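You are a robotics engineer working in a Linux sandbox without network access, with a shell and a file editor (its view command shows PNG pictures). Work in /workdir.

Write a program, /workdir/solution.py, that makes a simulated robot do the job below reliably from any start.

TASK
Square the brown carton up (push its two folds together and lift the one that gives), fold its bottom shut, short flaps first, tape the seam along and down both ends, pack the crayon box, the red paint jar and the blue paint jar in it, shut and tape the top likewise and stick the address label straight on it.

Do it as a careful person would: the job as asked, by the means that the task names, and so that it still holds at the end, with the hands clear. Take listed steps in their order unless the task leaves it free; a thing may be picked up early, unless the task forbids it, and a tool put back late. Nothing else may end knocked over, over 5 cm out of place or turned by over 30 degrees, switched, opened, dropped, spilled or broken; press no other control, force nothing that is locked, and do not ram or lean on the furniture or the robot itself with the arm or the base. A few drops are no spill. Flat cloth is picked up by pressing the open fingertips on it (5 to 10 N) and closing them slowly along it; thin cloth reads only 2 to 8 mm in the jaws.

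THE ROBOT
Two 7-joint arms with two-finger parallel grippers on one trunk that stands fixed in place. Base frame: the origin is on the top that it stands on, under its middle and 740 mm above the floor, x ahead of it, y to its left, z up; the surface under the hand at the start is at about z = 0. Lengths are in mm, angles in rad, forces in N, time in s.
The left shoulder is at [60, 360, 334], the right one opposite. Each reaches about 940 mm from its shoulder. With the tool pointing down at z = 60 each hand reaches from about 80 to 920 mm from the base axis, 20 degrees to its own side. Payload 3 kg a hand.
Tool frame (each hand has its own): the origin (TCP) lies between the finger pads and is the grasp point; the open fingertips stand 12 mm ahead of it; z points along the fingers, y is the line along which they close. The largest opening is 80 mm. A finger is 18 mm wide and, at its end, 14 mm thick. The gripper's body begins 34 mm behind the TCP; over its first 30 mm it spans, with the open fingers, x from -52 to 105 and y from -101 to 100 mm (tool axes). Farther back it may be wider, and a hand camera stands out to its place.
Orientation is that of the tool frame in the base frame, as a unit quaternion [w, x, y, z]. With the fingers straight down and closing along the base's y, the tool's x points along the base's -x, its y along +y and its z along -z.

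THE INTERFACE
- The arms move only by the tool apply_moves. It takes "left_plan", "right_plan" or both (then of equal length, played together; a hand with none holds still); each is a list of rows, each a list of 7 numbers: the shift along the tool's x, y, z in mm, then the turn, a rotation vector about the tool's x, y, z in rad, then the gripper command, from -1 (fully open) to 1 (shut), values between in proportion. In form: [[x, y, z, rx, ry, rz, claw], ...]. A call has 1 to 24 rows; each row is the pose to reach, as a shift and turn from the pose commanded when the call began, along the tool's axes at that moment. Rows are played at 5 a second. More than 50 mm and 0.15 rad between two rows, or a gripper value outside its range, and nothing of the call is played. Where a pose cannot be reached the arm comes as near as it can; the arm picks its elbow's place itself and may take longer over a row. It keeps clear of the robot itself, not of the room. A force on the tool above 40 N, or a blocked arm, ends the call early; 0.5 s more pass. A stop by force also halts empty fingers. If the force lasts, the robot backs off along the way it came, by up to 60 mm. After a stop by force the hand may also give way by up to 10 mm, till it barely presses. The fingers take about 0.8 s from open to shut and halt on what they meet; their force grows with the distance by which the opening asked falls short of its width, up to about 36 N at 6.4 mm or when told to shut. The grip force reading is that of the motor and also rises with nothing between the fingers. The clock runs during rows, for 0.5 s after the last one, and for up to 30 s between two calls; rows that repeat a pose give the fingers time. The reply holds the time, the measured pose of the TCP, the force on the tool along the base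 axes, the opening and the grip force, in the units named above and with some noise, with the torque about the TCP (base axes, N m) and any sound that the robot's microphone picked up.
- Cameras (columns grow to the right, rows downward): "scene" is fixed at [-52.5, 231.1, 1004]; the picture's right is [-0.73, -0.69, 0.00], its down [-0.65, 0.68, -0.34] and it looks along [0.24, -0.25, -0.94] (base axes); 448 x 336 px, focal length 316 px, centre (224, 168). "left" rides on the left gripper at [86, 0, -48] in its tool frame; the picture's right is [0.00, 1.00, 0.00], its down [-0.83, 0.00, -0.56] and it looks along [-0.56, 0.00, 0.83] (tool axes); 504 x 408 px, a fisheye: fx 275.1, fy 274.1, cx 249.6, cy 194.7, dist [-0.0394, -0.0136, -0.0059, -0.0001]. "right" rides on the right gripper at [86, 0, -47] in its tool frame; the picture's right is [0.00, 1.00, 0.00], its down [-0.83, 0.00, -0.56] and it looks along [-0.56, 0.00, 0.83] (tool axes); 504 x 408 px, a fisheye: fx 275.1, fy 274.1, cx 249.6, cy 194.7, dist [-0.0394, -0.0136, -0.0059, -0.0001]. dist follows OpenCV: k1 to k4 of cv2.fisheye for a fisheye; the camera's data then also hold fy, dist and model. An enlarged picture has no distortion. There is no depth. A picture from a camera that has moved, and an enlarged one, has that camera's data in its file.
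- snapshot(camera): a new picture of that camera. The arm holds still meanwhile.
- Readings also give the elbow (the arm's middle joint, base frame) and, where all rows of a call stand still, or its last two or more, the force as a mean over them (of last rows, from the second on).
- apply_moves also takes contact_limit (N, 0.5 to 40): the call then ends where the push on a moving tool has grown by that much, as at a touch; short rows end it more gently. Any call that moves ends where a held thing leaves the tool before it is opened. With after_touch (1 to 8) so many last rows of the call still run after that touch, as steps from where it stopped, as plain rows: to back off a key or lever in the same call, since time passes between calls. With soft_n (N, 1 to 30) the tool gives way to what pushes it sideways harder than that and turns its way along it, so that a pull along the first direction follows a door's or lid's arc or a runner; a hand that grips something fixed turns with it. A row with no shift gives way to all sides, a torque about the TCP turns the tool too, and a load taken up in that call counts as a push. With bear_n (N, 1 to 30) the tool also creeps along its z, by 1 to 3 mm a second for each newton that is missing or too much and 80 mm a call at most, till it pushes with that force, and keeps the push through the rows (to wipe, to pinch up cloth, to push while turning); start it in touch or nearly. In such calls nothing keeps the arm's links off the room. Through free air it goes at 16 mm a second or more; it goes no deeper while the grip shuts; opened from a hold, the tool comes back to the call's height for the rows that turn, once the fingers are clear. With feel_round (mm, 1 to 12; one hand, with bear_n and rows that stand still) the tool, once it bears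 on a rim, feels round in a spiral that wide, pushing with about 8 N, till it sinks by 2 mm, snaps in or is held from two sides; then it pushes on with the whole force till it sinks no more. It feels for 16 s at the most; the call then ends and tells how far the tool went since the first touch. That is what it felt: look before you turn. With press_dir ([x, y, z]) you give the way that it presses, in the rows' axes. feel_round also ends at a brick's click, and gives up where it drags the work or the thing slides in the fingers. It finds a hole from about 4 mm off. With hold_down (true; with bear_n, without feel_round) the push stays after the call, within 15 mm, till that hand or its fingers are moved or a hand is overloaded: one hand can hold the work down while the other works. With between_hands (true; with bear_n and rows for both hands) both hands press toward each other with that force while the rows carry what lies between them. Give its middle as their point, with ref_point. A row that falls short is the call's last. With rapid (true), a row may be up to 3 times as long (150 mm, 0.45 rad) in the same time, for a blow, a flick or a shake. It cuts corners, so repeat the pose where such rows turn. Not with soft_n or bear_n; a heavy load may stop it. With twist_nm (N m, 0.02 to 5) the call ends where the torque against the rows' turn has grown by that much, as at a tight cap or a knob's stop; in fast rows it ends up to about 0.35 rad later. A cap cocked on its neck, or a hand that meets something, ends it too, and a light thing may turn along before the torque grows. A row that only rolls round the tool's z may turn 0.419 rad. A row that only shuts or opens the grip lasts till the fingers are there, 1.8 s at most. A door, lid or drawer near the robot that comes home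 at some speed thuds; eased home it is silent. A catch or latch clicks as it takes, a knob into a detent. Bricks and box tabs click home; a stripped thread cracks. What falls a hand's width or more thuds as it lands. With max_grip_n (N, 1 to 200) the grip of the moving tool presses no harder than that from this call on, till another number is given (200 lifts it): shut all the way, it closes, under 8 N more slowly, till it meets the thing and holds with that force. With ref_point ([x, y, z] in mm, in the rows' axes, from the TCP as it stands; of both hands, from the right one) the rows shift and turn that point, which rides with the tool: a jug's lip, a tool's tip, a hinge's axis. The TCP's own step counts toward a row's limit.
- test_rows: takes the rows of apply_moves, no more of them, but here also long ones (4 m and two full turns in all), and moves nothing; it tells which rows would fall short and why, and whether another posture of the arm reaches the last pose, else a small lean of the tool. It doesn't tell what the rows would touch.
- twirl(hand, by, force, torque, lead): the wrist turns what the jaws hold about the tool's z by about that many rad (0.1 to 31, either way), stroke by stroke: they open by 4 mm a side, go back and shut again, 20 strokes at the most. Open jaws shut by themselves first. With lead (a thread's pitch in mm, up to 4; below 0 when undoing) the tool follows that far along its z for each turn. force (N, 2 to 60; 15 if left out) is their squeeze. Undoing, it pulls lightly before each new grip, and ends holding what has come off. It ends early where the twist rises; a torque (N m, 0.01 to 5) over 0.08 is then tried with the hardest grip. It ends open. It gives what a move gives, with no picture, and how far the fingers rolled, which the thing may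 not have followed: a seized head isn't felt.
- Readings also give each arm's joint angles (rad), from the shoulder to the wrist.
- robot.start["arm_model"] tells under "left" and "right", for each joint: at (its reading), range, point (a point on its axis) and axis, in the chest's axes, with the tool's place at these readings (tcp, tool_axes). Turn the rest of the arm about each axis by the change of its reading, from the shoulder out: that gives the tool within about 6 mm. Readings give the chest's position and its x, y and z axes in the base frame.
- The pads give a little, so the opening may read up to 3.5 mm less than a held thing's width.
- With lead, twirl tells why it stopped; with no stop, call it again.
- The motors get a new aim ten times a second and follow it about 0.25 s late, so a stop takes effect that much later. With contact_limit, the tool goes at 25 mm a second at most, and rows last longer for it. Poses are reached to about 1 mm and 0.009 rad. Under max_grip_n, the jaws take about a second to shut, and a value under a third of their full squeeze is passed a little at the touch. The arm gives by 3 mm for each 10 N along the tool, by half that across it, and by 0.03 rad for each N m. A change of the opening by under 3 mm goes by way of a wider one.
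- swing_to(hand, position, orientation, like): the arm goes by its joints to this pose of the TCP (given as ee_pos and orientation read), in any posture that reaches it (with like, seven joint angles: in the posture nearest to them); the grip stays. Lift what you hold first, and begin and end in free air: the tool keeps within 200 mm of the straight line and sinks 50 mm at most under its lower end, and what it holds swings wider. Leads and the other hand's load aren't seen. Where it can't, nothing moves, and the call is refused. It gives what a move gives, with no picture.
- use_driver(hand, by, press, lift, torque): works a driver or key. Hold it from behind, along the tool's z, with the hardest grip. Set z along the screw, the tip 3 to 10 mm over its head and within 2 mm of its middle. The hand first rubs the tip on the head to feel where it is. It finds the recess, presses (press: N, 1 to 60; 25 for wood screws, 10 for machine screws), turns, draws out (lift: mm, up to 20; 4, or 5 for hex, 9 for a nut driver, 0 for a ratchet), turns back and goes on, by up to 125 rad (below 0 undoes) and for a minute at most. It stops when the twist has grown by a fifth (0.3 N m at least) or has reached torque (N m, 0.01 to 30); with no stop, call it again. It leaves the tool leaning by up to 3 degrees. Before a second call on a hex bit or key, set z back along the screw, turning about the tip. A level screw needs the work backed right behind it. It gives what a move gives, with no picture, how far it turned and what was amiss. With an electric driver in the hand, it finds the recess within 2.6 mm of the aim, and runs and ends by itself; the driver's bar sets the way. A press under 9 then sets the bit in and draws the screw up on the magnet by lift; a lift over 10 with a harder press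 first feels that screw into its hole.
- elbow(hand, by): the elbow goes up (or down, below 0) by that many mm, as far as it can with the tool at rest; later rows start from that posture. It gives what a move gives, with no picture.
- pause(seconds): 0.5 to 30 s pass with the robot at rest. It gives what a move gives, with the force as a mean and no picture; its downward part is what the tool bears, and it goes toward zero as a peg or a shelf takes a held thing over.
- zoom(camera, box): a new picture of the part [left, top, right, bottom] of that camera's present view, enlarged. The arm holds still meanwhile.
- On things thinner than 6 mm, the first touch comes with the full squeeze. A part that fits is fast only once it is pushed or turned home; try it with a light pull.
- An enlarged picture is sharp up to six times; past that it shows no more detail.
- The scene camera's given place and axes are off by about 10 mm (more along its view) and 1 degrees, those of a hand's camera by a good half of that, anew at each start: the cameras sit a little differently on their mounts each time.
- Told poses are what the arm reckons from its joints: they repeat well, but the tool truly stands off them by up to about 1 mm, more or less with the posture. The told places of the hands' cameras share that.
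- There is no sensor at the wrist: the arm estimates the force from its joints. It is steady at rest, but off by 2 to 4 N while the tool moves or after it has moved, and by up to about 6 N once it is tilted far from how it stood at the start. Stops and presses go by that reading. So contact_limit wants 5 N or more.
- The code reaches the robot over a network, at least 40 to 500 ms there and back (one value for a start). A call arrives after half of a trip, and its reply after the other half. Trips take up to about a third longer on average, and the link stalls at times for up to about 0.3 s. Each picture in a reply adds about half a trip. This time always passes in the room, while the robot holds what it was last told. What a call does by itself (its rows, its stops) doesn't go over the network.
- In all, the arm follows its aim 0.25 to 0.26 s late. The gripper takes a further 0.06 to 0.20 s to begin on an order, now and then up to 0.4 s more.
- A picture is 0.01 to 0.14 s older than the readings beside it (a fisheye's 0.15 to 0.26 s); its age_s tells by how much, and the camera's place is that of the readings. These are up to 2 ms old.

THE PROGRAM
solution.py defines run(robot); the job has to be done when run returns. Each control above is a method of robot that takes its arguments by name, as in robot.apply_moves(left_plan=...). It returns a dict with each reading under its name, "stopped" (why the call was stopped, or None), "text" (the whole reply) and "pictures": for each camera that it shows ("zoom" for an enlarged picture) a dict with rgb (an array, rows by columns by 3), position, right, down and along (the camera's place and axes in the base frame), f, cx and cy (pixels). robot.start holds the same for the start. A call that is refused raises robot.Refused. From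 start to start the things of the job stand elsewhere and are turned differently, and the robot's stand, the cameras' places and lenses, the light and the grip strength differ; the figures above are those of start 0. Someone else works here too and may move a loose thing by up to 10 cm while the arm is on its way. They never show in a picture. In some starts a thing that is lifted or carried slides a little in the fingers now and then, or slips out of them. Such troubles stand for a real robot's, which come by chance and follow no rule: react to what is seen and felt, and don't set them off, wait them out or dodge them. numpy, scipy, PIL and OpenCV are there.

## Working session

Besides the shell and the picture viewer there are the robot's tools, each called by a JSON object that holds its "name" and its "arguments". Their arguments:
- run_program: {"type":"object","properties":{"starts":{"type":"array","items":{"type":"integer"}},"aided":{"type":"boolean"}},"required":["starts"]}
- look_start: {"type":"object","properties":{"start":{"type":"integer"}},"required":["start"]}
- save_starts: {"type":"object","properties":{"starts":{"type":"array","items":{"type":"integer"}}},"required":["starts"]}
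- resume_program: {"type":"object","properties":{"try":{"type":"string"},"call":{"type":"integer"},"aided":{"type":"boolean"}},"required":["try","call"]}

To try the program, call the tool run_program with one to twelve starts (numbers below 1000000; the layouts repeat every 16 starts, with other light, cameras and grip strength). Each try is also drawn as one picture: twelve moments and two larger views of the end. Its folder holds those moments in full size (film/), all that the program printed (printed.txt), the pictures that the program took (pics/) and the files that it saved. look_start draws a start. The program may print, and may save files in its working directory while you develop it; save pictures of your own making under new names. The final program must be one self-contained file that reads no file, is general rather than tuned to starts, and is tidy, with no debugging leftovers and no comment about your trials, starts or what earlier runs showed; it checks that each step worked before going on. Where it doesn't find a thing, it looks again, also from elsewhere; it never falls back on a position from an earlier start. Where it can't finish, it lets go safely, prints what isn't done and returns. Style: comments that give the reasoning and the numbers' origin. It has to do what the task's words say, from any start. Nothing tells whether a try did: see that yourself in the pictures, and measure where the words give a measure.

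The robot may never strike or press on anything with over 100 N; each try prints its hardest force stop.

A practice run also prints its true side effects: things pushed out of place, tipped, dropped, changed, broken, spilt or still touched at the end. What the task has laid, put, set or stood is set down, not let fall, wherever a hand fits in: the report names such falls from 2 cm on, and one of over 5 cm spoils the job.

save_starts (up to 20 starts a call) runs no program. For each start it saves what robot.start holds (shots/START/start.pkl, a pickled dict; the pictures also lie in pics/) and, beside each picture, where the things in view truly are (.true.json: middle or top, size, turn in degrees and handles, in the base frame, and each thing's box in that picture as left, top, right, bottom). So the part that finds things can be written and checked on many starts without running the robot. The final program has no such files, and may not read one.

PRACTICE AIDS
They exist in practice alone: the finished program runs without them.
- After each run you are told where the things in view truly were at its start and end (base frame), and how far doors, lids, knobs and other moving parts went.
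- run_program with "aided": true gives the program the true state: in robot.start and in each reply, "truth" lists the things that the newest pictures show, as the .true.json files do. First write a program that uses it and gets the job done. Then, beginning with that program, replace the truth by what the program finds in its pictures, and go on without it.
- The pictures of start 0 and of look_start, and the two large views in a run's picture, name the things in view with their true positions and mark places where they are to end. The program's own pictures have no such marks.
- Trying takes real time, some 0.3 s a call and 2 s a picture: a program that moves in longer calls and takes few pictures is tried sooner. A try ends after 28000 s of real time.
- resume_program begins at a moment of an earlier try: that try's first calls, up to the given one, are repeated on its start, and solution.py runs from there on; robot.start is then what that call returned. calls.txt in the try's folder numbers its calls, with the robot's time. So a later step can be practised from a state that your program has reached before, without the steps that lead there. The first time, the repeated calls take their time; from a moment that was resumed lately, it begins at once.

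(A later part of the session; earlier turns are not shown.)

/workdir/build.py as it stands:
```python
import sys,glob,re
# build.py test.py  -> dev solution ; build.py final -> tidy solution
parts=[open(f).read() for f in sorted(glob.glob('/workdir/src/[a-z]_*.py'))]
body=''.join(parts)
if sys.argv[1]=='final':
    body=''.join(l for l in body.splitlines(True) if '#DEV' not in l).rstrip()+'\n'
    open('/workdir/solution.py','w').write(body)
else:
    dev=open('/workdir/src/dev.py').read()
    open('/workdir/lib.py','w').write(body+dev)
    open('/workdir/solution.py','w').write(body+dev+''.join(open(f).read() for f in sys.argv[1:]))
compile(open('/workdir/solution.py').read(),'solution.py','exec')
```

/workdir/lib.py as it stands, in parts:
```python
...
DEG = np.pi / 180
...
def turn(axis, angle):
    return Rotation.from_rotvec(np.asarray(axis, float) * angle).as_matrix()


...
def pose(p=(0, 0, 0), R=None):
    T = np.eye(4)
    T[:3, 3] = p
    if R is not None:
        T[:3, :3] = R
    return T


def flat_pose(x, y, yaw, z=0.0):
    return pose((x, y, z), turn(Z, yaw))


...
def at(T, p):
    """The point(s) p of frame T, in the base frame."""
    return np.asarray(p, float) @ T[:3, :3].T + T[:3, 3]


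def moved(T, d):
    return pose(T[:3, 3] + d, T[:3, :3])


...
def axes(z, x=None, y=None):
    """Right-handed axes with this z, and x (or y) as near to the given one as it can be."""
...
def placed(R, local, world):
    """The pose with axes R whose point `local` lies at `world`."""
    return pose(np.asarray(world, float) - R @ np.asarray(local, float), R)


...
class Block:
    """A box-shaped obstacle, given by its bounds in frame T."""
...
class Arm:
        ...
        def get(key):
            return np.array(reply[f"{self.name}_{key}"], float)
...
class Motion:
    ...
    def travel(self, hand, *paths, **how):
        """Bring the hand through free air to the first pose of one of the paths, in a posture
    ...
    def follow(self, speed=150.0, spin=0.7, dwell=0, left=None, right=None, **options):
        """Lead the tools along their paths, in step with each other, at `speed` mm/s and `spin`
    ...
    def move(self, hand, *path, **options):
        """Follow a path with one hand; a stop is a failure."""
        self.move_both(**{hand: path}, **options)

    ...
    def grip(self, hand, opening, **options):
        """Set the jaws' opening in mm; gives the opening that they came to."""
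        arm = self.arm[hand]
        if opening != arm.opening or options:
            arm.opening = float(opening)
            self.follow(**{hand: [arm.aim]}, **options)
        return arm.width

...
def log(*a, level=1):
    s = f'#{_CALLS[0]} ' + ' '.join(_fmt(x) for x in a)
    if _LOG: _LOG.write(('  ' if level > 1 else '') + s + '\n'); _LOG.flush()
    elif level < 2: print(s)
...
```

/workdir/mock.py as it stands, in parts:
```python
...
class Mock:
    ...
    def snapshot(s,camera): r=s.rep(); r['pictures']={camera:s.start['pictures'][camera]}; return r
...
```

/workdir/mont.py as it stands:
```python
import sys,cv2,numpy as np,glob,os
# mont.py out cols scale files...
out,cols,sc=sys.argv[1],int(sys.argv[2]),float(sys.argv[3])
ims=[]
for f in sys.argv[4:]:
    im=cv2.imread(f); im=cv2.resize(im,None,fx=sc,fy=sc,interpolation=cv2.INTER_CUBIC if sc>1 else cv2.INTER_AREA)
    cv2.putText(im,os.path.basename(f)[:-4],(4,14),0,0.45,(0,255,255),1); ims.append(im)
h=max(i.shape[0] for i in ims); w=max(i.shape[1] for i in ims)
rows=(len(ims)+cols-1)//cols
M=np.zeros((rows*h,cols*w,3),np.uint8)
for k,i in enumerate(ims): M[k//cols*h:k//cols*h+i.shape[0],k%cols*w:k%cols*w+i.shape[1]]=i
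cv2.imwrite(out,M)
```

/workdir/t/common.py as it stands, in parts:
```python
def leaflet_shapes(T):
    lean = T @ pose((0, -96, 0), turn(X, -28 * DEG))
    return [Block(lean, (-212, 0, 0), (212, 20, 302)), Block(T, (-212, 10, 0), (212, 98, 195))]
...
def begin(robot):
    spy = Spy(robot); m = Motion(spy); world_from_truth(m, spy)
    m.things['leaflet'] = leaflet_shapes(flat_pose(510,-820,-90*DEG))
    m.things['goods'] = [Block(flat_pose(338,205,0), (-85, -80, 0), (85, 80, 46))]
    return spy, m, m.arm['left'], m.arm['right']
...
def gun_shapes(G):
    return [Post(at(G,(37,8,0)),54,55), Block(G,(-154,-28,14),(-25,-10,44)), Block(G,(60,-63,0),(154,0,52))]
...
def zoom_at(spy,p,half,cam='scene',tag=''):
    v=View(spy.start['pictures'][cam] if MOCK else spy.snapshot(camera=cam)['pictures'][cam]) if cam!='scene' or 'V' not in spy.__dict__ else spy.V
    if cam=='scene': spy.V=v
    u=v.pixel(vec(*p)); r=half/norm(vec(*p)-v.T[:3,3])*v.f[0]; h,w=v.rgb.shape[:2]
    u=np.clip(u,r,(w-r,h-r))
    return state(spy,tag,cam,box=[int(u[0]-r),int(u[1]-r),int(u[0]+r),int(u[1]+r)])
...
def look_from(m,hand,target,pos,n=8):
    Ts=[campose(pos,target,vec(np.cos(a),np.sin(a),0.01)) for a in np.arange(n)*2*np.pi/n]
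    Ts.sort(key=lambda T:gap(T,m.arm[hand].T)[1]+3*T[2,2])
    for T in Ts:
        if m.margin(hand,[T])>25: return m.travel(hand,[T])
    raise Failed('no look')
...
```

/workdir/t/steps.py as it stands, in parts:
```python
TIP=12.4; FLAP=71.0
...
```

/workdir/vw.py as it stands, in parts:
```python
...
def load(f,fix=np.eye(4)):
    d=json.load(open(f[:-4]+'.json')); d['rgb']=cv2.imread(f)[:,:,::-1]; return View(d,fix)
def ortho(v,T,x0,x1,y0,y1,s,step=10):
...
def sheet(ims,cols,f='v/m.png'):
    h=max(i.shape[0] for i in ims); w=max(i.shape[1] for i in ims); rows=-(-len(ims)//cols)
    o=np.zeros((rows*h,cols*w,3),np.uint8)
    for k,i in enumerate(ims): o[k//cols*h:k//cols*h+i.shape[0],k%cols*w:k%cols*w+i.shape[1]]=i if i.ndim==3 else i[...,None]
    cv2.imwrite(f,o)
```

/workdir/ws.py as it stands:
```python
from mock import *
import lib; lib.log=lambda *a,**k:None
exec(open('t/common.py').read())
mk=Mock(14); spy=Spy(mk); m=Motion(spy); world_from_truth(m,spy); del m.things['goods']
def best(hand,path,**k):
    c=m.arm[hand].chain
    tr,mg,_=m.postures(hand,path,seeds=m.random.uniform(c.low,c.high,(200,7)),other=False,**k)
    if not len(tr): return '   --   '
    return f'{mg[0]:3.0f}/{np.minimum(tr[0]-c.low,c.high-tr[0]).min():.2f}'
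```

View /workdir/v/m.png

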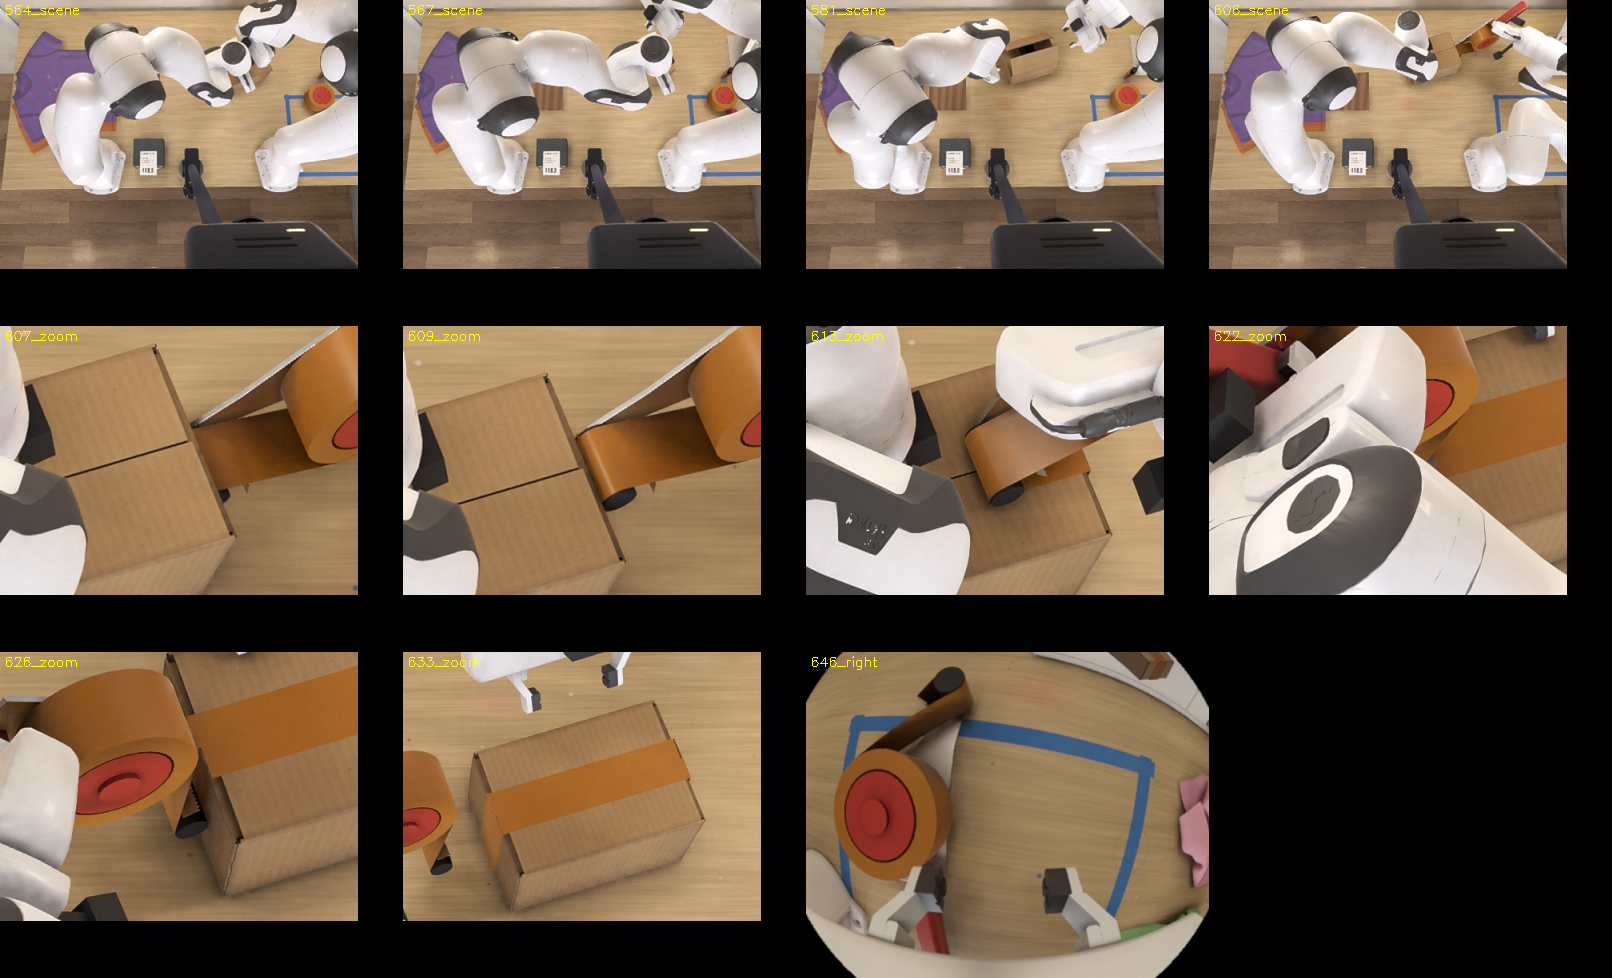

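```bash
cd /workdir; grep -h -A1 "snap$\|snap," runs/03[0-7]*/log.txt | cut -c1-200; grep -v '^  ' runs/037_start14/log.txt | grep -v STATE | cut -c1-170 | tail -32
```

```text
#6 TEXT heard: snap
  #6 rows right t 355.9 [545.0 -273.7 444.6] err [0.75 -0.27 0.10] 0.01 F [-0.40 2.80 -0.60] w 21.8 q [-1.78 1.31 1.95 2.58 -1.90 0.52 0.87] None
--
#16 TEXT heard: snap
  #16 rows right t 385.3 [364.9 93.3 270.7] err [-0.80 0.65 -2.18] 0.01 F [-0.90 4.20 -3.50] w 21.8 q [-0.27 0.34 1.53 2.48 -1.97 1.30 1.59] None
--
#22 TEXT heard: snap
  #22 rows right t 383.2 [369.6 83.7 280.0] err [-0.48 0.02 0.18] 0.01 F [-2.10 4.10 2.20] w 21.8 q [-0.47 0.23 1.69 2.49 -1.94 1.16 1.66] None
#1 TEXT heard: rip
#1 (-68 6 85) None roller [-66.0 0.53 8.77] gam 84.4 F [1.31 -1.19 6.30] M [0.38 -0.30 0.07] w 21.8 LF [2.69 -0.20 11.7]
#2 TEXT heard: rip
#2 (-40 6 88) None roller [-39.8 1.07 8.74] gam 87.9 F [0.23 -0.89 7.50] M [0.32 -0.41 0.17] w 21.8 LF [3.22 0.21 11.9]
#4 [19.2 19.2 19.2 19.2]
#6 [-1.10 1.50 7.00] [20.0]
#7 TEXT heard: rip, rip
#7 (0 5 120) None roller [-3.50 0.58 8.10] gam 121.1 F [-0.47 -1.88 6.90] M [0.44 0.22 0.15] w 22.1 LF [2.01 0.69 6.70]
#8 TEXT heard: rip, rip
#8 (60 4 130) None roller [56.5 -0.17 7.74] gam 131.5 F [1.84 -0.34 7.70] M [0.42 0.32 0.02] w 22.1 LF [2.32 0.87 7.30]
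#10    gun off [0.34 -0.00 0.79]
#11 TEXT heard: rip
#11 (98 4 130) None roller [94.6 0.82 7.70] gam 131.3 F [0.22 0.45 8.10] M [0.35 0.34 0.21] w 22.1 LF [1.92 0.73 6.60]
#12    gun off [1.51 -1.15 0.69]
#13 (119 -10 150) None roller [118.8 1.69 -10.2] gam 150.2 F [-0.75 -1.30 -2.10] M [0.25 -0.69 0.33] w 21.8 LF [2.27 1.23 7.60]
#14    gun off [0.79 -1.05 -0.83]
#15 TEXT heard: rip
#15 (108 -10 150) None roller [111.7 1.38 -12.6] gam 149.0 F [7.17 -1.94 -1.20] M [0.46 -1.08 -0.05] w 21.8 LF [-2.74 1.00 5.40]
#16 TEXT heard: rip
#16 (108 -30 150) None roller [111.6 1.60 -31.9] gam 149.3 F [5.04 -2.90 0.60] M [0.49 -1.06 0.03] w 21.8 LF [-2.65 1.18 5.60]
#17    gun off [0.94 -1.16 -1.77]
#18 TEXT heard: rip
#18 (108 -52 150) None roller [111.4 2.00 -53.1] gam 149.3 F [7.09 -2.57 0.60] M [0.55 -1.00 0.01] w 21.8 LF [-2.97 1.45 5.30]
#19    gun off [1.51 -0.66 -1.57]
#20 (109 -52 140) None roller [111.1 1.46 -53.5] gam 139.5 F [4.11 0.67 -3.10] M [0.28 -0.91 0.19] w 21.8 LF [-2.96 1.00 4.60]
#21 (110 -52 134) None roller [110.9 1.36 -52.6] gam 133.8 F [2.66 -2.08 -0.60] M [0.48 -0.71 0.11] w 21.8 LF [-2.33 0.92 5.80]
#22 TEXT heard: snap
#22 (112 -52 130) None roller [112.0 1.11 -51.7] gam 130.1 F [4.61 0.09 2.20] M [0.74 -0.77 -0.19] w 21.8 LF [-2.02 0.65 5.30]
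#23 (170 -20 140) None roller [169.3 1.19 -20.5] gam 139.9 F [1.30 -0.08 -2.10] M [0.32 -0.49 0.11] w 21.8 LF [-1.97 0.29 5.10]
```

```bash
cd /workdir && python3 mont.py v/m.png 2 1.8 runs/047_start14/pics/626_zoom.png runs/047_start14/pics/633_zoom.png; ls runs/0[0-2]*/pics | grep -c zoom; ls v
```

```text
352
all.png
fix14_left.npy
fix14_right.npy
l.png
m.png
s0.png
```

View /workdir/v/m.png

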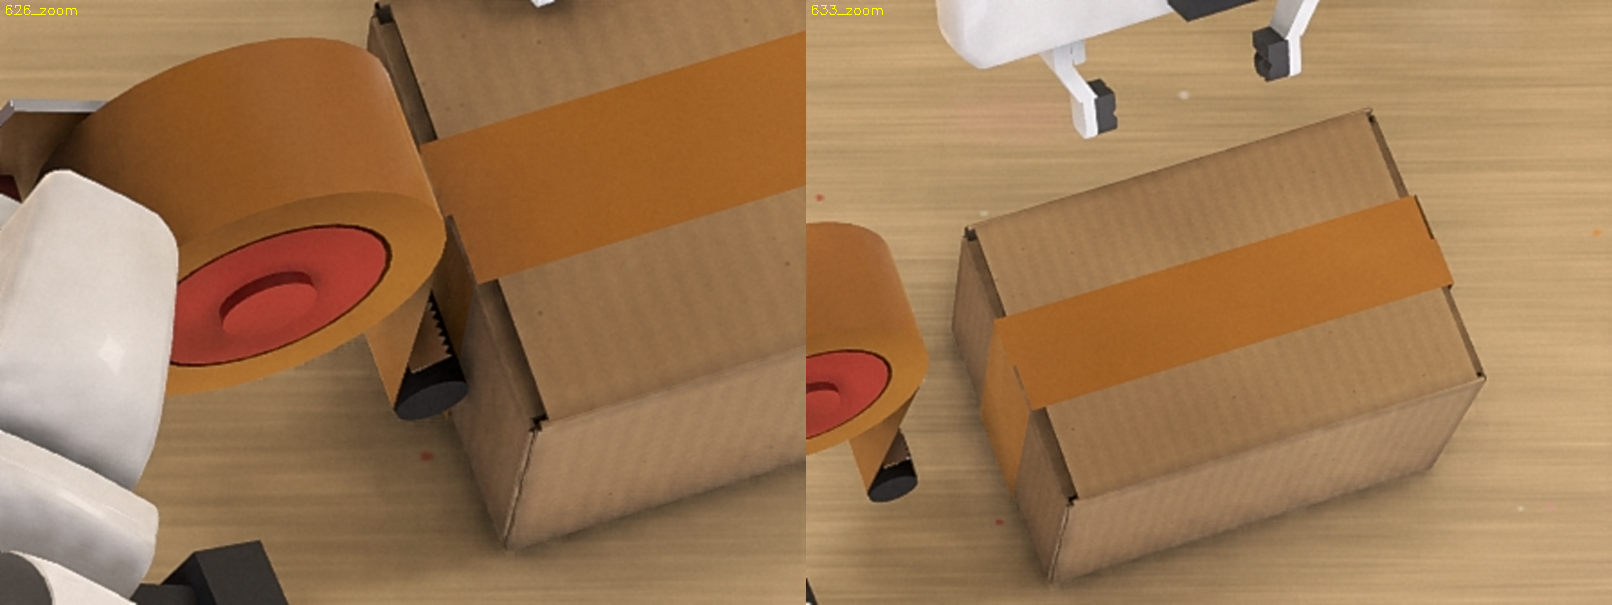

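View /workdir/v/l.png

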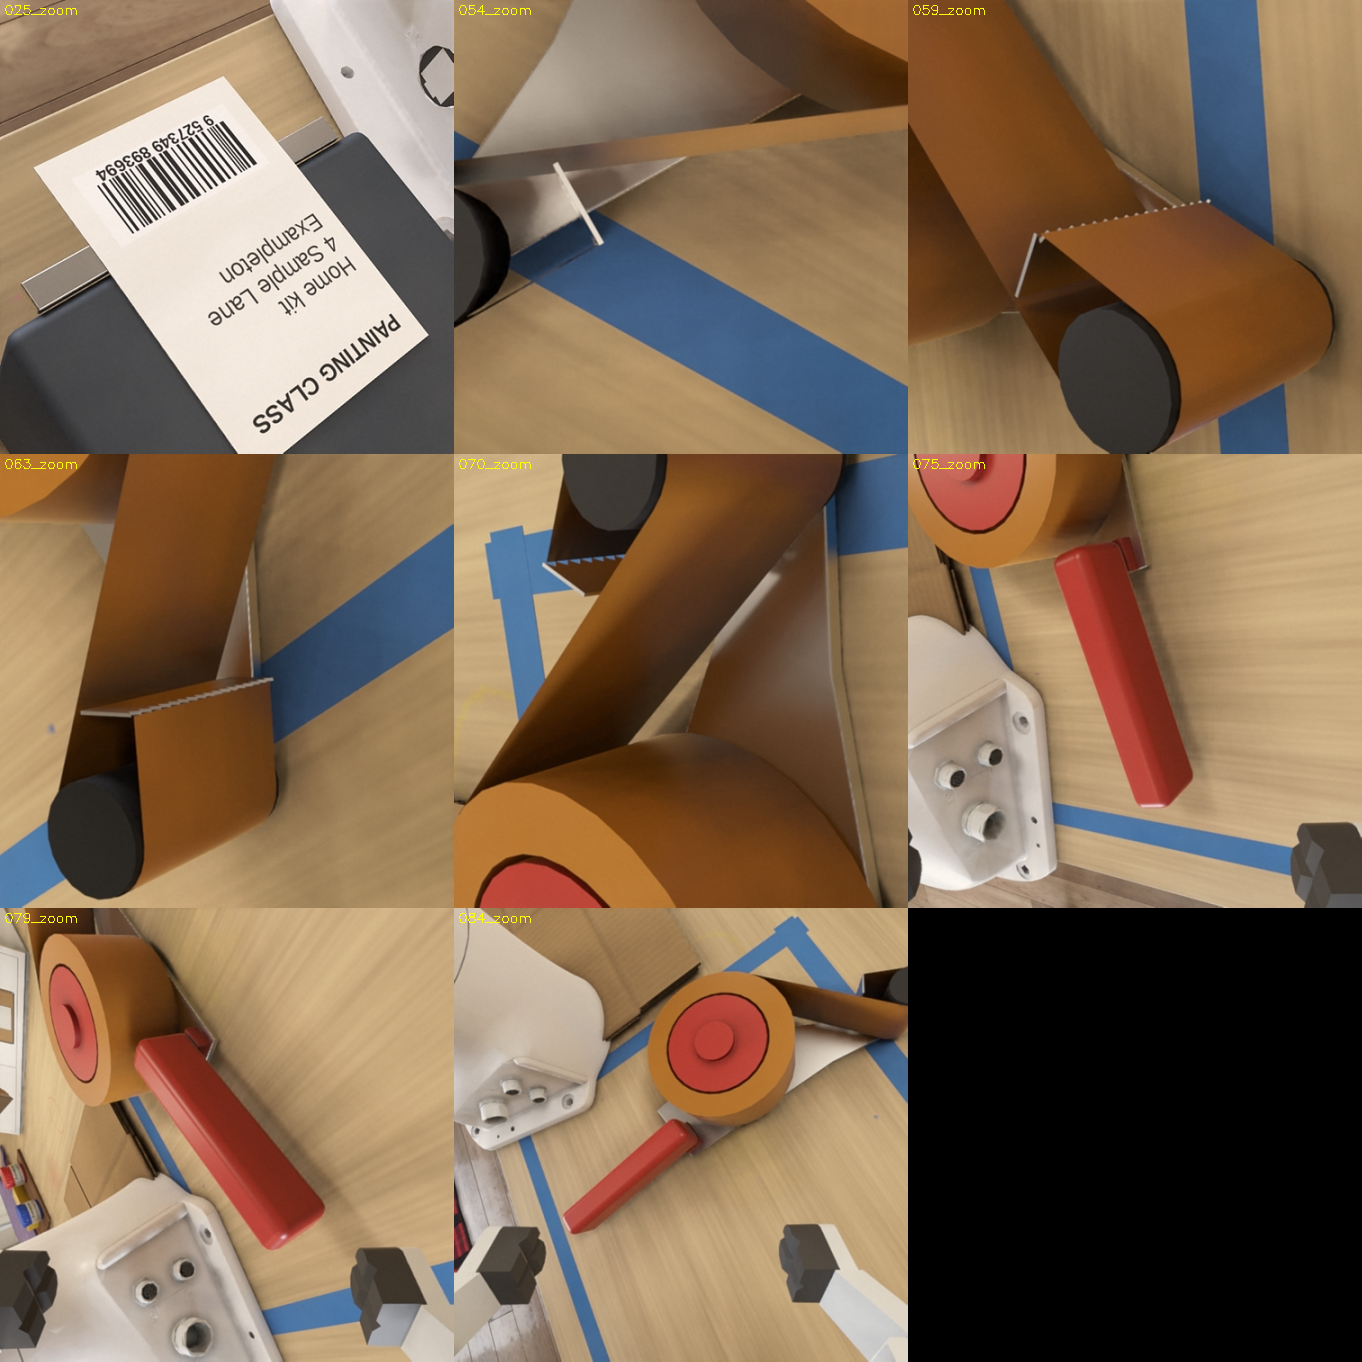

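```bash
cd /workdir && ls runs/021_start14/pics/*.png; python3 mont.py v/m.png 4 0.8 $(ls runs/021_start14/pics/*.png | grep -v 000_)
```

```text
runs/021_start14/pics/000_left.png
runs/021_start14/pics/000_right.png
runs/021_start14/pics/000_scene.png
runs/021_start14/pics/004_left.png
runs/021_start14/pics/008_left.png
runs/021_start14/pics/013_left.png
runs/021_start14/pics/019_left.png
runs/021_start14/pics/024_left.png
runs/021_start14/pics/025_zoom.png
runs/021_start14/pics/030_left.png
runs/021_start14/pics/035_right.png
runs/021_start14/pics/040_right.png
runs/021_start14/pics/044_right.png
runs/021_start14/pics/049_right.png
runs/021_start14/pics/053_right.png
runs/021_start14/pics/054_zoom.png
runs/021_start14/pics/057_right.png
runs/021_start14/pics/059_zoom.png
runs/021_start14/pics/062_right.png
runs/021_start14/pics/063_zoom.png
runs/021_start14/pics/069_right.png
runs/021_start14/pics/070_zoom.png
runs/021_start14/pics/074_right.png
runs/021_start14/pics/075_zoom.png
runs/021_start14/pics/078_right.png
runs/021_start14/pics/079_zoom.png
runs/021_start14/pics/083_right.png
runs/021_start14/pics/084_zoom.png
```

View /workdir/v/m.png

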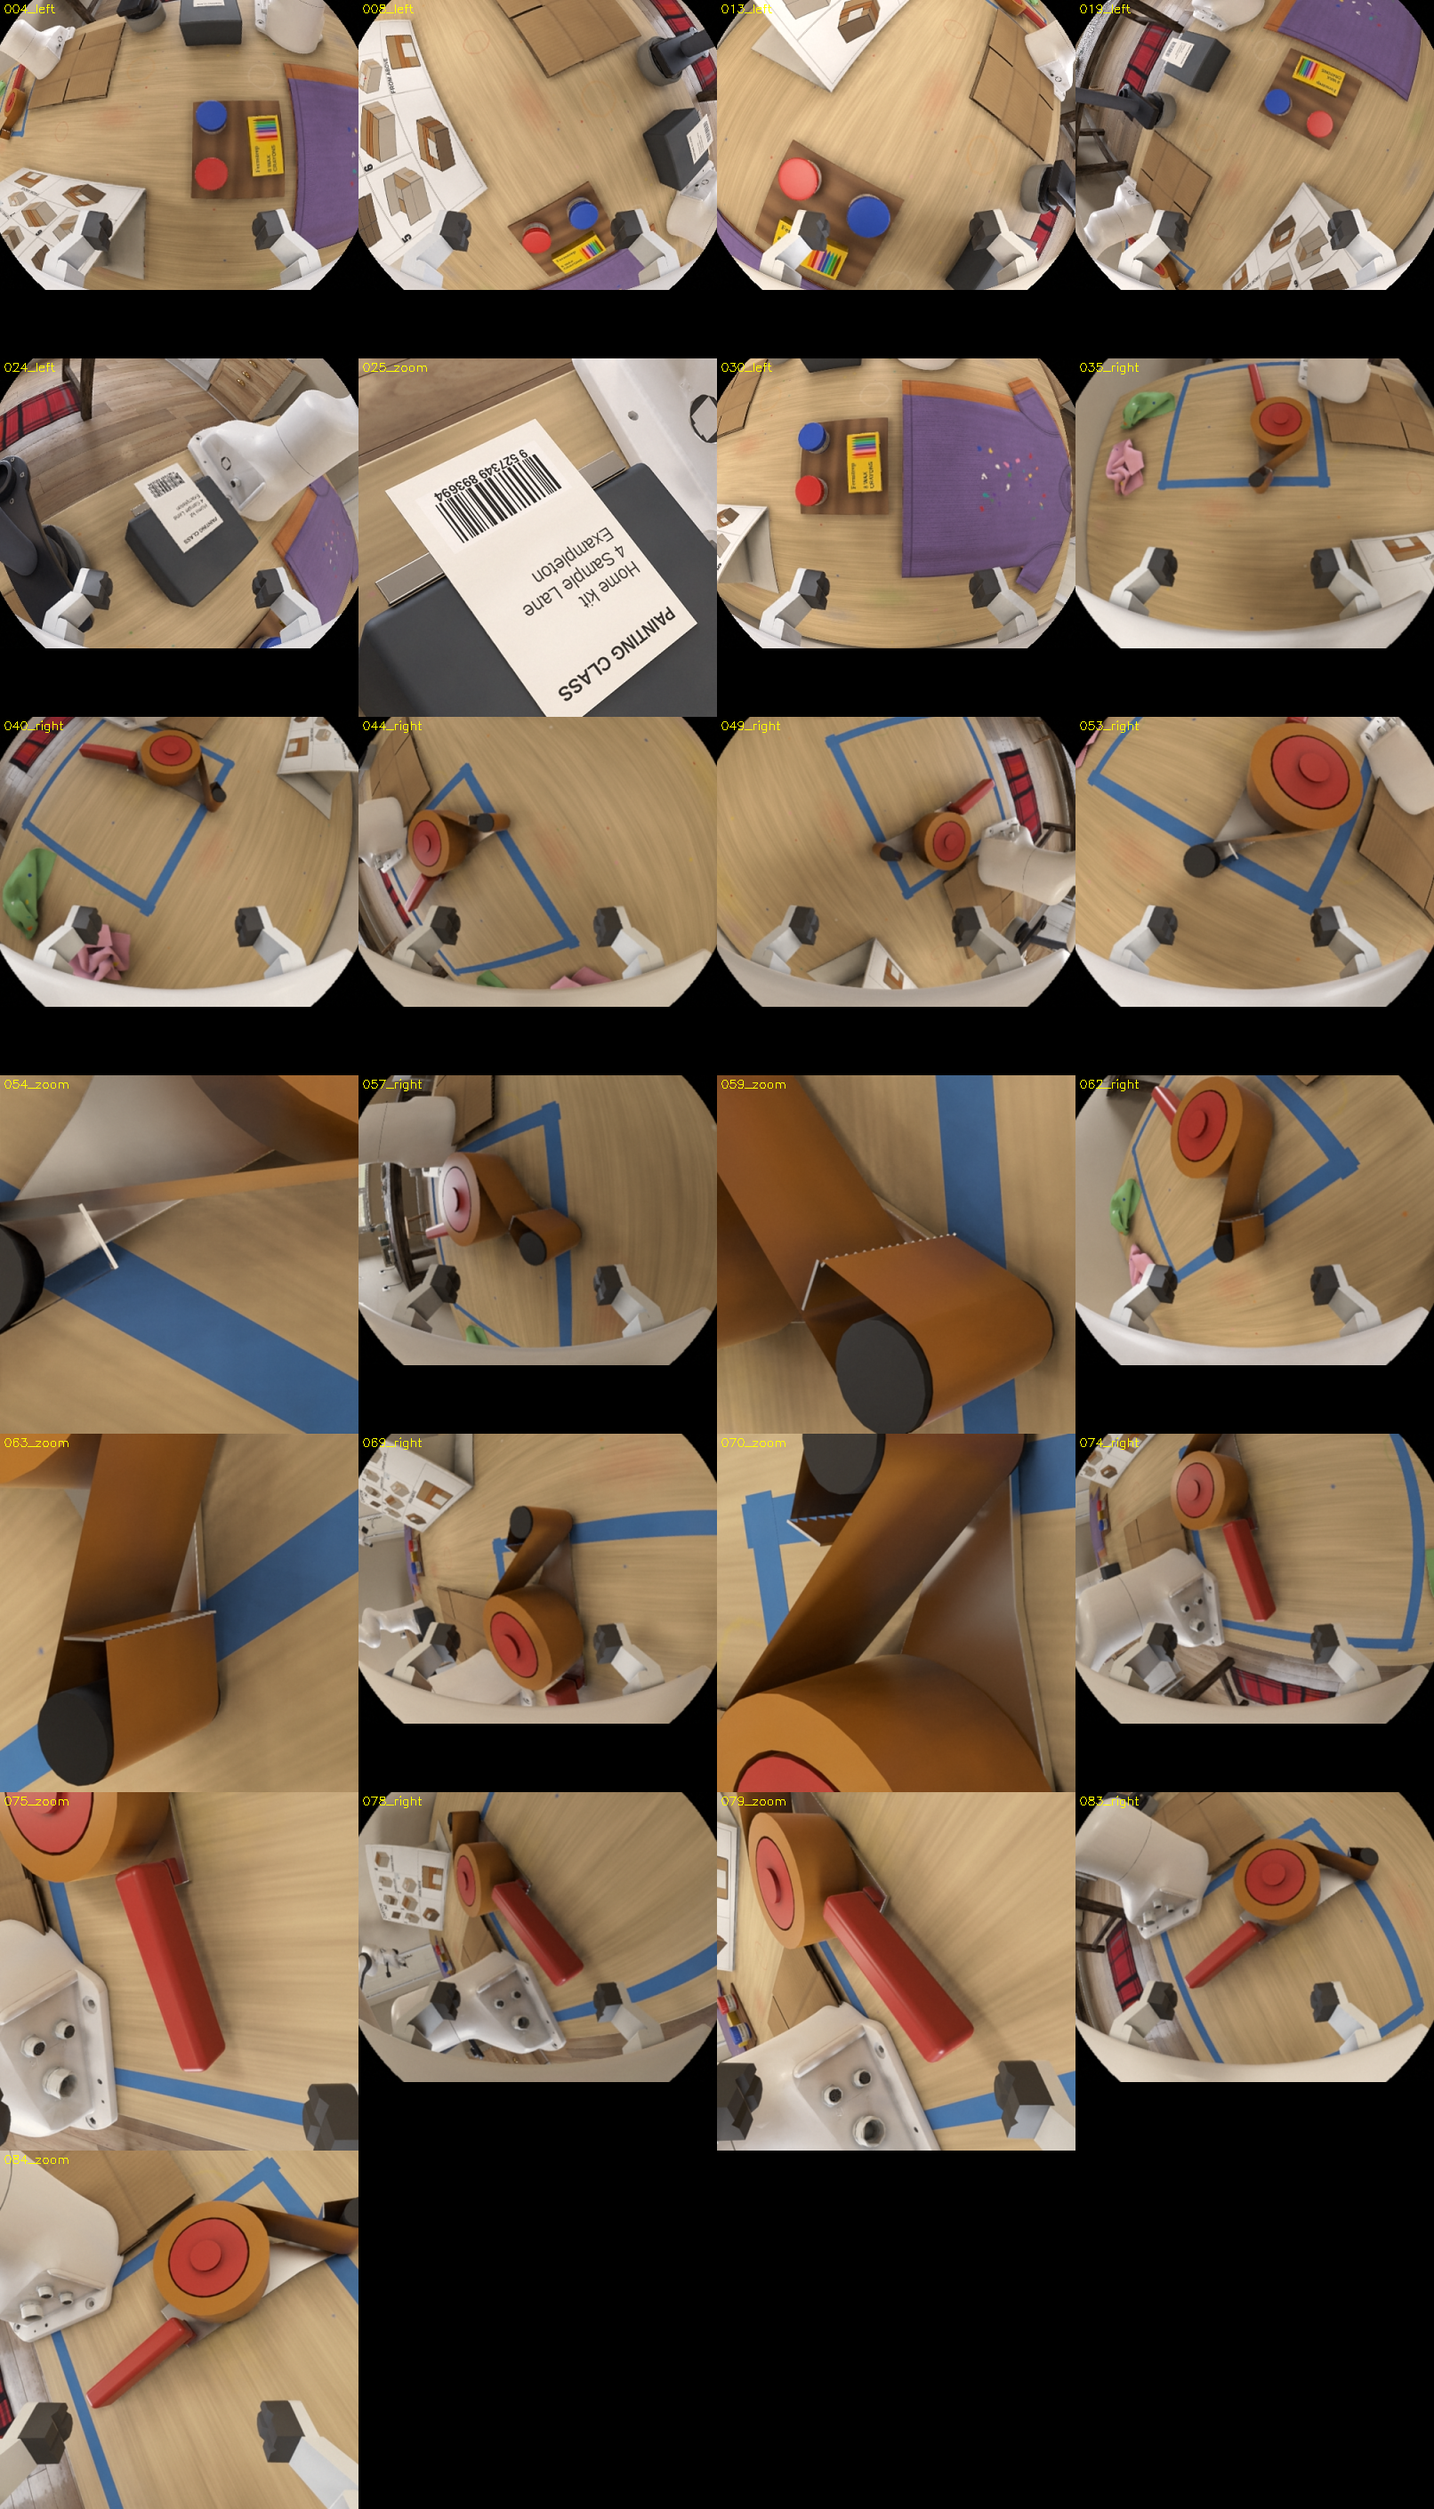

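```bash
cd /workdir && cat > a.py <<'EOF'
from vw import *
f=np.load('v/fix14_left.npy')
v=load('runs/021_start14/pics/024_left.png',f)
a=ortho(v,flat_pose(22,165,0,75),-60,110,-70,70,3.2)
v=load('shots/5/pics/000_scene.png')
v=load('runs/021_start14/pics/008_left.png',f)
T=flat_pose(510,-165,-90*DEG)@pose((0,-96,0),turn(X,62*DEG))
v=load('runs/021_start14/pics/004_left.png',f)
b=ortho(v,T,-215,215,0,130,1.6,0)
c=cv2.resize(cv2.imread('shots/5/pics/000_scene.png')[30:80,190:360],None,fx=4,fy=4,interpolation=cv2.INTER_CUBIC)
b=np.vstack([b[:,:680],c])
sheet([a,b],2)
EOF
python3 a.py
cat > s10.py <<'EOF'
from ws import *
m.things['leaflet']=leaflet_shapes(flat_pose(510,-820,-90*DEG)); del m.things['gun']; del m.things['feeder']
labels=[(39,128,-76),(8,148,-77),(6,157,-106),(8,129,-68),(22,165,-90),(27,177,-113),(22,148,-81),(7,149,-105),(-2,175,-91),(41,169,-84)]
def lg(pitch,yaw,side): return pose((-45+4,0,0),turn(Z,yaw*DEG)@turn(Y,pitch*DEG)@axes(X,x=side*Y))
if __name__=='__main__':
 for hand in ('left','right'):
  for pitch in (20,35,50,65):
   for side in (1,-1):
    for yaw in (0,-20):
      out=[]
      for x,y,a in labels:
        T=flat_pose(x,y,(a+90)*DEG,75)@lg(pitch,yaw,side)
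        out.append(best(hand,[T@pose((0,0,-35)),T,moved(T,Z*40)],opening=24))
      if any('--' not in o for o in out): print(hand,pitch,side,yaw,' '.join(out))
EOF
python3 s10.py
```

```text
left 20 1 0  -7/0.45  -7/0.47 -16/0.25 -14/0.48  -8/0.31 -16/0.11  -7/0.41 -12/0.26 -16/0.35  -7/0.30
left 20 1 -20  -7/0.32  -7/0.35 -16/0.11  -7/0.45 -16/0.19 -26/0.01  -7/0.28 -14/0.12 -16/0.24 -16/0.18
left 20 -1 0 -32/0.45 -17/0.47  -7/0.25 -37/0.57  -7/0.31  -7/0.11 -10/0.41  -7/0.26  -7/0.36  -7/0.30
left 20 -1 -20 -16/0.32  -7/0.35  -7/0.11 -29/0.45  -7/0.19 -26/0.00  -7/0.28  -7/0.12  -7/0.23  -7/0.18
left 35 1 0  14/0.31  14/0.32  -4/0.11   4/0.42  -1/0.17  -4/0.02  14/0.26  -2/0.13  -4/0.20   3/0.16
left 35 1 -20  14/0.19  14/0.21  -4/0.01  14/0.31  -4/0.06    --     13/0.15  -2/0.00  -4/0.10  -4/0.05
left 35 -1 0 -26/0.31 -11/0.32  14/0.20 -26/0.42  14/0.17   2/0.02  -6/0.27  13/0.13  14/0.20  13/0.16
left 35 -1 -20 -17/0.19   5/0.21   0/0.00 -26/0.32   9/0.09    --     11/0.15   3/0.03  11/0.13   5/0.05
left 50 1 0  22/0.22  24/0.24   5/0.05  11/0.27   8/0.11    --     21/0.21   6/0.06   6/0.06  10/0.10
left 50 1 -20  13/0.13  15/0.15   5/0.05  26/0.27   0/0.00 -23/0.09   8/0.08   2/0.02   3/0.03 -44/0.00
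left 50 -1 0 -19/0.17  -6/0.17   5/0.05 -17/0.26  11/0.11    --     -2/0.12   1/0.01  13/0.13   9/0.09
left 50 -1 -20 -16/0.08   4/0.09   2/0.02 -16/0.18   0/0.00 -23/0.08   4/0.04   5/0.05   3/0.03 -44/0.00
left 65 1 0  13/0.13  13/0.13   0/0.00  20/0.20   0/0.00    --      9/0.09   0/0.00   3/0.03    --   
left 65 1 -20   6/0.06   6/0.06  15/0.15  15/0.15   3/0.03 -15/0.08   1/0.01   6/0.06   0/0.00   4/0.04
left 65 -1 0 -18/0.04  -1/0.03   1/0.01 -19/0.11   0/0.00   9/0.09   1/0.01   0/0.00   3/0.03    --   
left 65 -1 -20  -9/0.01   4/0.04   1/0.01  -9/0.06   3/0.03 -15/0.10   1/0.01  11/0.11   1/0.01   4/0.04
right 20 1 0  -7/0.64  -7/0.51 -16/0.65 -14/0.64  -8/0.42 -16/0.62  -7/0.36 -12/0.66 -16/0.66  -7/0.31
right 20 1 -20  -7/0.38  -7/0.55 -18/0.52  -7/0.45 -16/0.66 -24/0.28  -7/0.64 -14/0.50 -16/0.49 -16/0.76
right 20 -1 0 -32/0.51 -17/0.61  -7/0.40 -37/0.62  -7/0.50  -7/0.54 -10/0.44  -7/0.62  -7/0.36  -7/0.31
right 20 -1 -20 -16/0.52  -7/0.53  -8/0.44 -29/0.61  -7/0.65 -24/0.25  -7/0.45  -7/0.43  -7/0.51  -7/0.73
right 35 1 0   5/0.65  14/0.64  -4/0.81   4/0.64  -1/0.57  -4/0.80  14/0.63  -2/0.58  -4/0.32   3/0.69
right 35 1 -20  14/0.68  14/0.50  -4/0.78  14/0.63  -4/0.86 -24/0.74  13/0.52  -2/0.82  -4/0.78  -4/0.70
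right 35 -1 0 -27/0.76 -11/0.51  14/0.50 -26/0.55  14/0.60   5/0.79  -6/0.61  14/0.53  14/0.64  13/0.66
right 35 -1 -20 -17/0.55   5/0.53  14/0.69 -26/0.63  14/0.59 -24/0.75  11/0.54  14/0.68  14/0.67  14/0.54
right 50 1 0   1/0.40  32/0.44   6/0.69  11/0.34   8/0.66   5/0.92  24/0.53   8/0.69   6/0.72  10/0.68
right 50 1 -20  19/0.71  23/0.73   6/0.80  26/0.71   6/0.61 -23/0.98  20/0.69   9/0.84   6/0.63   7/0.64
right 50 -1 0 -19/0.60  -6/0.68  38/0.57 -17/0.56  25/0.50  12/0.78  -2/0.60  31/0.53  36/0.53  17/0.70
right 50 -1 -20 -16/0.64   4/0.65  21/0.58 -16/0.66  38/0.56 -23/0.89  10/0.51  30/0.52  30/0.50  28/0.73
right 65 1 0 -34/0.26  13/0.13  14/0.60 -31/0.35  15/0.51   2/1.02   8/0.18  16/0.58  13/0.57  14/0.14
right 65 1 -20   7/0.28  28/0.49  15/0.53   9/0.33  14/0.71 -15/1.13  26/0.40  19/0.59  13/0.56  14/0.57
right 65 -1 0 -18/0.63  -1/0.70  39/0.50 -19/0.59  26/0.53  14/0.52   2/0.71  29/0.54  37/0.63  22/0.58
right 65 -1 -20  -9/0.72   4/0.73  22/0.52  -9/0.68  39/0.54 -15/0.87   9/0.53  32/0.62  39/0.51  34/0.55
```

View /workdir/v/m.png

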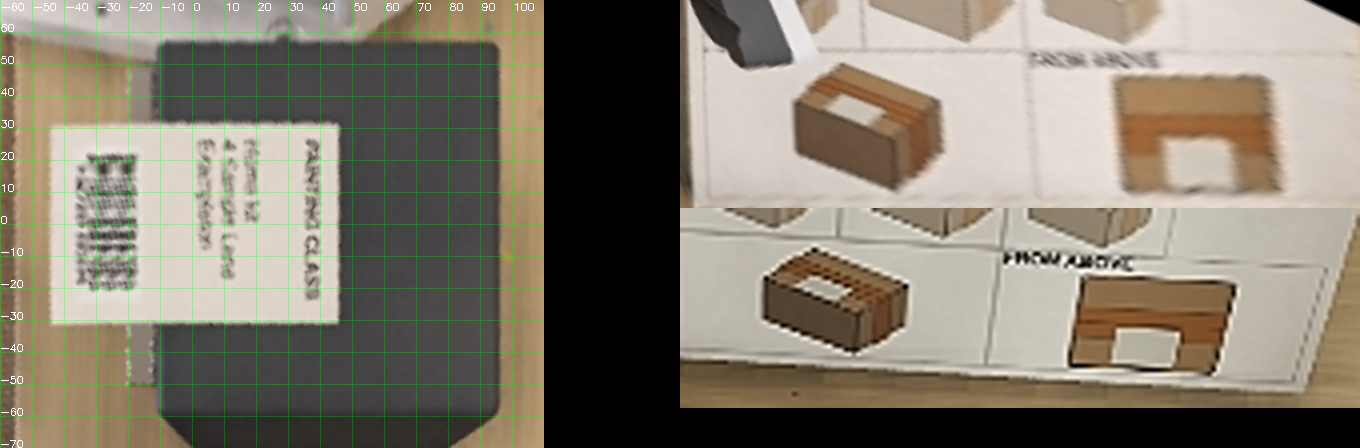

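```bash
cd /workdir; cat > t/e27.py <<'EOF'
def lg(pitch,side,x=-33,z=0): return placed(turn(Y,pitch*DEG)@axes(X,x=side*Y),(0,0,TIP),(x,0,z))
def lab(spy,m,p,cam='left',half=70):
    r=zoom_at(spy,p,half,cam)
    log([ {k:v for k,v in t.items() if k!='box'} for t in r.get('truth',[]) if 'label' in t['name']], m.arm['right'].force, m.arm['right'].width)
def run(robot):
    spy,m,L,R=begin(robot)
    m.things['gun']=gun_shapes(flat_pose(183,-528,10*DEG)); del m.things['goods']
    C=flat_pose(461,-140,107*DEG,50)
    m.things['carton']=[Block(C,(-104,-74,-50),(104,74,50))]
    F=flat_pose(22,165,0,75); m.things['feeder']=[Block(F,(-45,-32,-2),(0,32,1)),Block(F,(-21,-58,-75),(93,58,0))]
    look_from(m,'left',(20,165,90),(250,300,150))
    m.grip('right',24)
    def path(s): return [F@lg(35,s,-60,30),F@lg(35,s,-55,0),F@lg(35,s),F@lg(35,s,-31,15),F@lg(40,s,-22,40),F@lg(45,s,-5,70),F@lg(45,s,20,130)]
    p=m.travel('right',path(1),path(-1),skip=('feeder',))
    m.move('right',*p[1:3],speed=40); lab(spy,m,(10,165,85)); m.robot.snapshot(camera='right')
    m.grip('right',0); lab(spy,m,(10,165,85))
    for T in p[3:]:
        log(m.follow(right=[T],speed=30)); lab(spy,m,at(T,(0,0,40)))
    m.robot.snapshot(camera='right')
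EOF
python3 build.py t/common.py t/steps.py t/e27.py && time python3 mock.py 14 047 | cut -c1-200 | grep -v STATE
```

```text
Traceback (most recent call last):
  File "/workdir/mock.py", line 42, in <module>
    g['run'](m); print('mock ok',m.t,'s',m.n,'calls')
    ~~~~~~~~^^^
  File "/workdir/solution.py", line 920, in run
    look_from(m,'left',(20,165,90),(250,300,150))
    ~~~~~~~~~^^^^^^^^^^^^^^^^^^^^^^^^^^^^^^^^^^^^
  File "/workdir/solution.py", line 821, in look_from
    raise Failed('no look')
<run_path>.Failed: no look

real	0m0.574s
user	0m0.688s
sys	0m0.080s
```

```bash
cd /workdir && for p in 300,280,200 330,230,200 300,100,200; do sed -i "s/(20,165,90),([0-9,]*)/(20,165,90),($p)/" t/e27.py; python3 build.py t/common.py t/steps.py t/e27.py && python3 mock.py 14 047 2>&1| tail -1 | tee /tmp/o; grep -q "mock ok" /tmp/o && break; done; echo $p
```

```text
mock ok 29.799999999999997 s 29 calls
300,280,200
```

{"name": "resume_program", "arguments": {"try": "047_start14", "call": 564, "aided": true}}

```text
start 14: the program ran to its end; ended at 950 s after 32 calls; force stops 0; side effects: parcel label is still touched; picture: runs/048_start14/film.png
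truly, at the start (base frame, mm): crayon box middle [337.0, 247.0, 17.0], turned -176.0 degrees; brown carton inside top [68.0, -165.0, 74.0], turned -90.0 degrees; paint jar middle [384.0, 161.0, 26.0], turned -179.0 degrees; paint jar middle [294.0, 159.0, 26.0], turned -179.0 degrees; address label middle [22.0, 165.0, 75.0], turned -90.0 degrees; carton leaflet middle [510.0, -165.0, 133.0], turned -90.0 degrees; goods board middle [338.0, 205.0, 3.0], turned -179.0 degrees; purple painting shirt middle [370.0, 541.0, 6.0], its own corners (two of the hem, then the upper outer ends) [[203.0, 310.0, 8.0], [536.0, 310.0, 3.0], [622.0, 655.0, 3.0], [118.0, 655.0, 8.0]], the middle of its top edge [370.0, 744.0, 6.0], 100% lying open; orange painting shirt middle [330.0, 541.0, 2.0], its own corners (two of the hem, then the upper outer ends) [[163.0, 310.0, 2.0], [497.0, 310.0, 2.0], [582.0, 656.0, 2.0], [78.0, 656.0, 3.0]], the middle of its top edge [330.0, 744.0, 2.0], 100% lying open
truly, at the end (base frame, mm): address label middle [64.0, 165.0, 179.0], turned -90.0 degrees; label feeder middle [60.0, 165.0, 38.0], turned -90.0 degrees; goods board middle [338.0, 205.0, 3.0], turned -179.0 degrees; brown carton left wall middle [430.0, -42.0, 50.0], turned to 88.9 degrees (shut 90.0, open 0.0); brown carton left top flap middle [441.0, -76.0, 89.0], turned to 98.5 degrees (shut 90.0, open 0.0); orange painting shirt middle [330.0, 541.0, 2.0], its own corners (two of the hem, then the upper outer ends) [[163.0, 310.0, 2.0], [497.0, 310.0, 2.0], [582.0, 656.0, 2.0], [78.0, 656.0, 3.0]], the middle of its top edge [330.0, 744.0, 2.0], 100% lying open; purple painting shirt middle [370.0, 541.0, 6.0], its own corners (two of the hem, then the upper outer ends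) [[203.0, 310.0, 8.0], [536.0, 310.0, 3.0], [622.0, 655.0, 3.0], [118.0, 655.0, 8.0]], the middle of its top edge [370.0, 744.0, 6.0], 100% lying open; brown carton back top flap middle [427.0, -151.0, 98.0], turned to 90.6 degrees (shut 90.0, open 0.0); brown carton back wall middle [393.0, -162.0, 50.0], turned to 91.1 degrees (shut 90.0, open 0.0)
truly, parts that move: brown carton front top flap turns from 90 (shut) to 0 (open) degrees: 89.7 at the start, 49.2 to 90.8 on the way, 90.7 at the end; brown carton back top flap turns from 90 (shut) to 0 (open) degrees: 88.2 at the start, 48 to 90.7 on the way, 90.6 at the end; brown carton right top flap turns from 90 (shut) to 0 (open) degrees: 96.4 at the start, 96.2 to 96.4 on the way, 96.4 at the end; brown carton left top flap turns from 90 (shut) to 0 (open) degrees: 98.7 at the start, 98.5 to 98.7 on the way, 98.5 at the end; brown carton back wall turns from 90 (shut) to 0 (open) degrees: 91.1 at the start, 91.1 to 91.1 on the way, 91.1 at the end; brown carton right wall turns from 90 (shut) to 0 (open) degrees: 88.9 at the start, 88.9 to 88.9 on the way, 88.9 at the end; brown carton left wall turns from 90 (shut) to 0 (open) degrees: 88.9 at the start, 88.9 to 88.9 on the way, 88.9 at the end; brown carton right bottom flap turns from 90 (shut) to 0 (open) degrees: 89.7 at the start, 89.7 to 89.7 on the way, 89.7 at the end
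```

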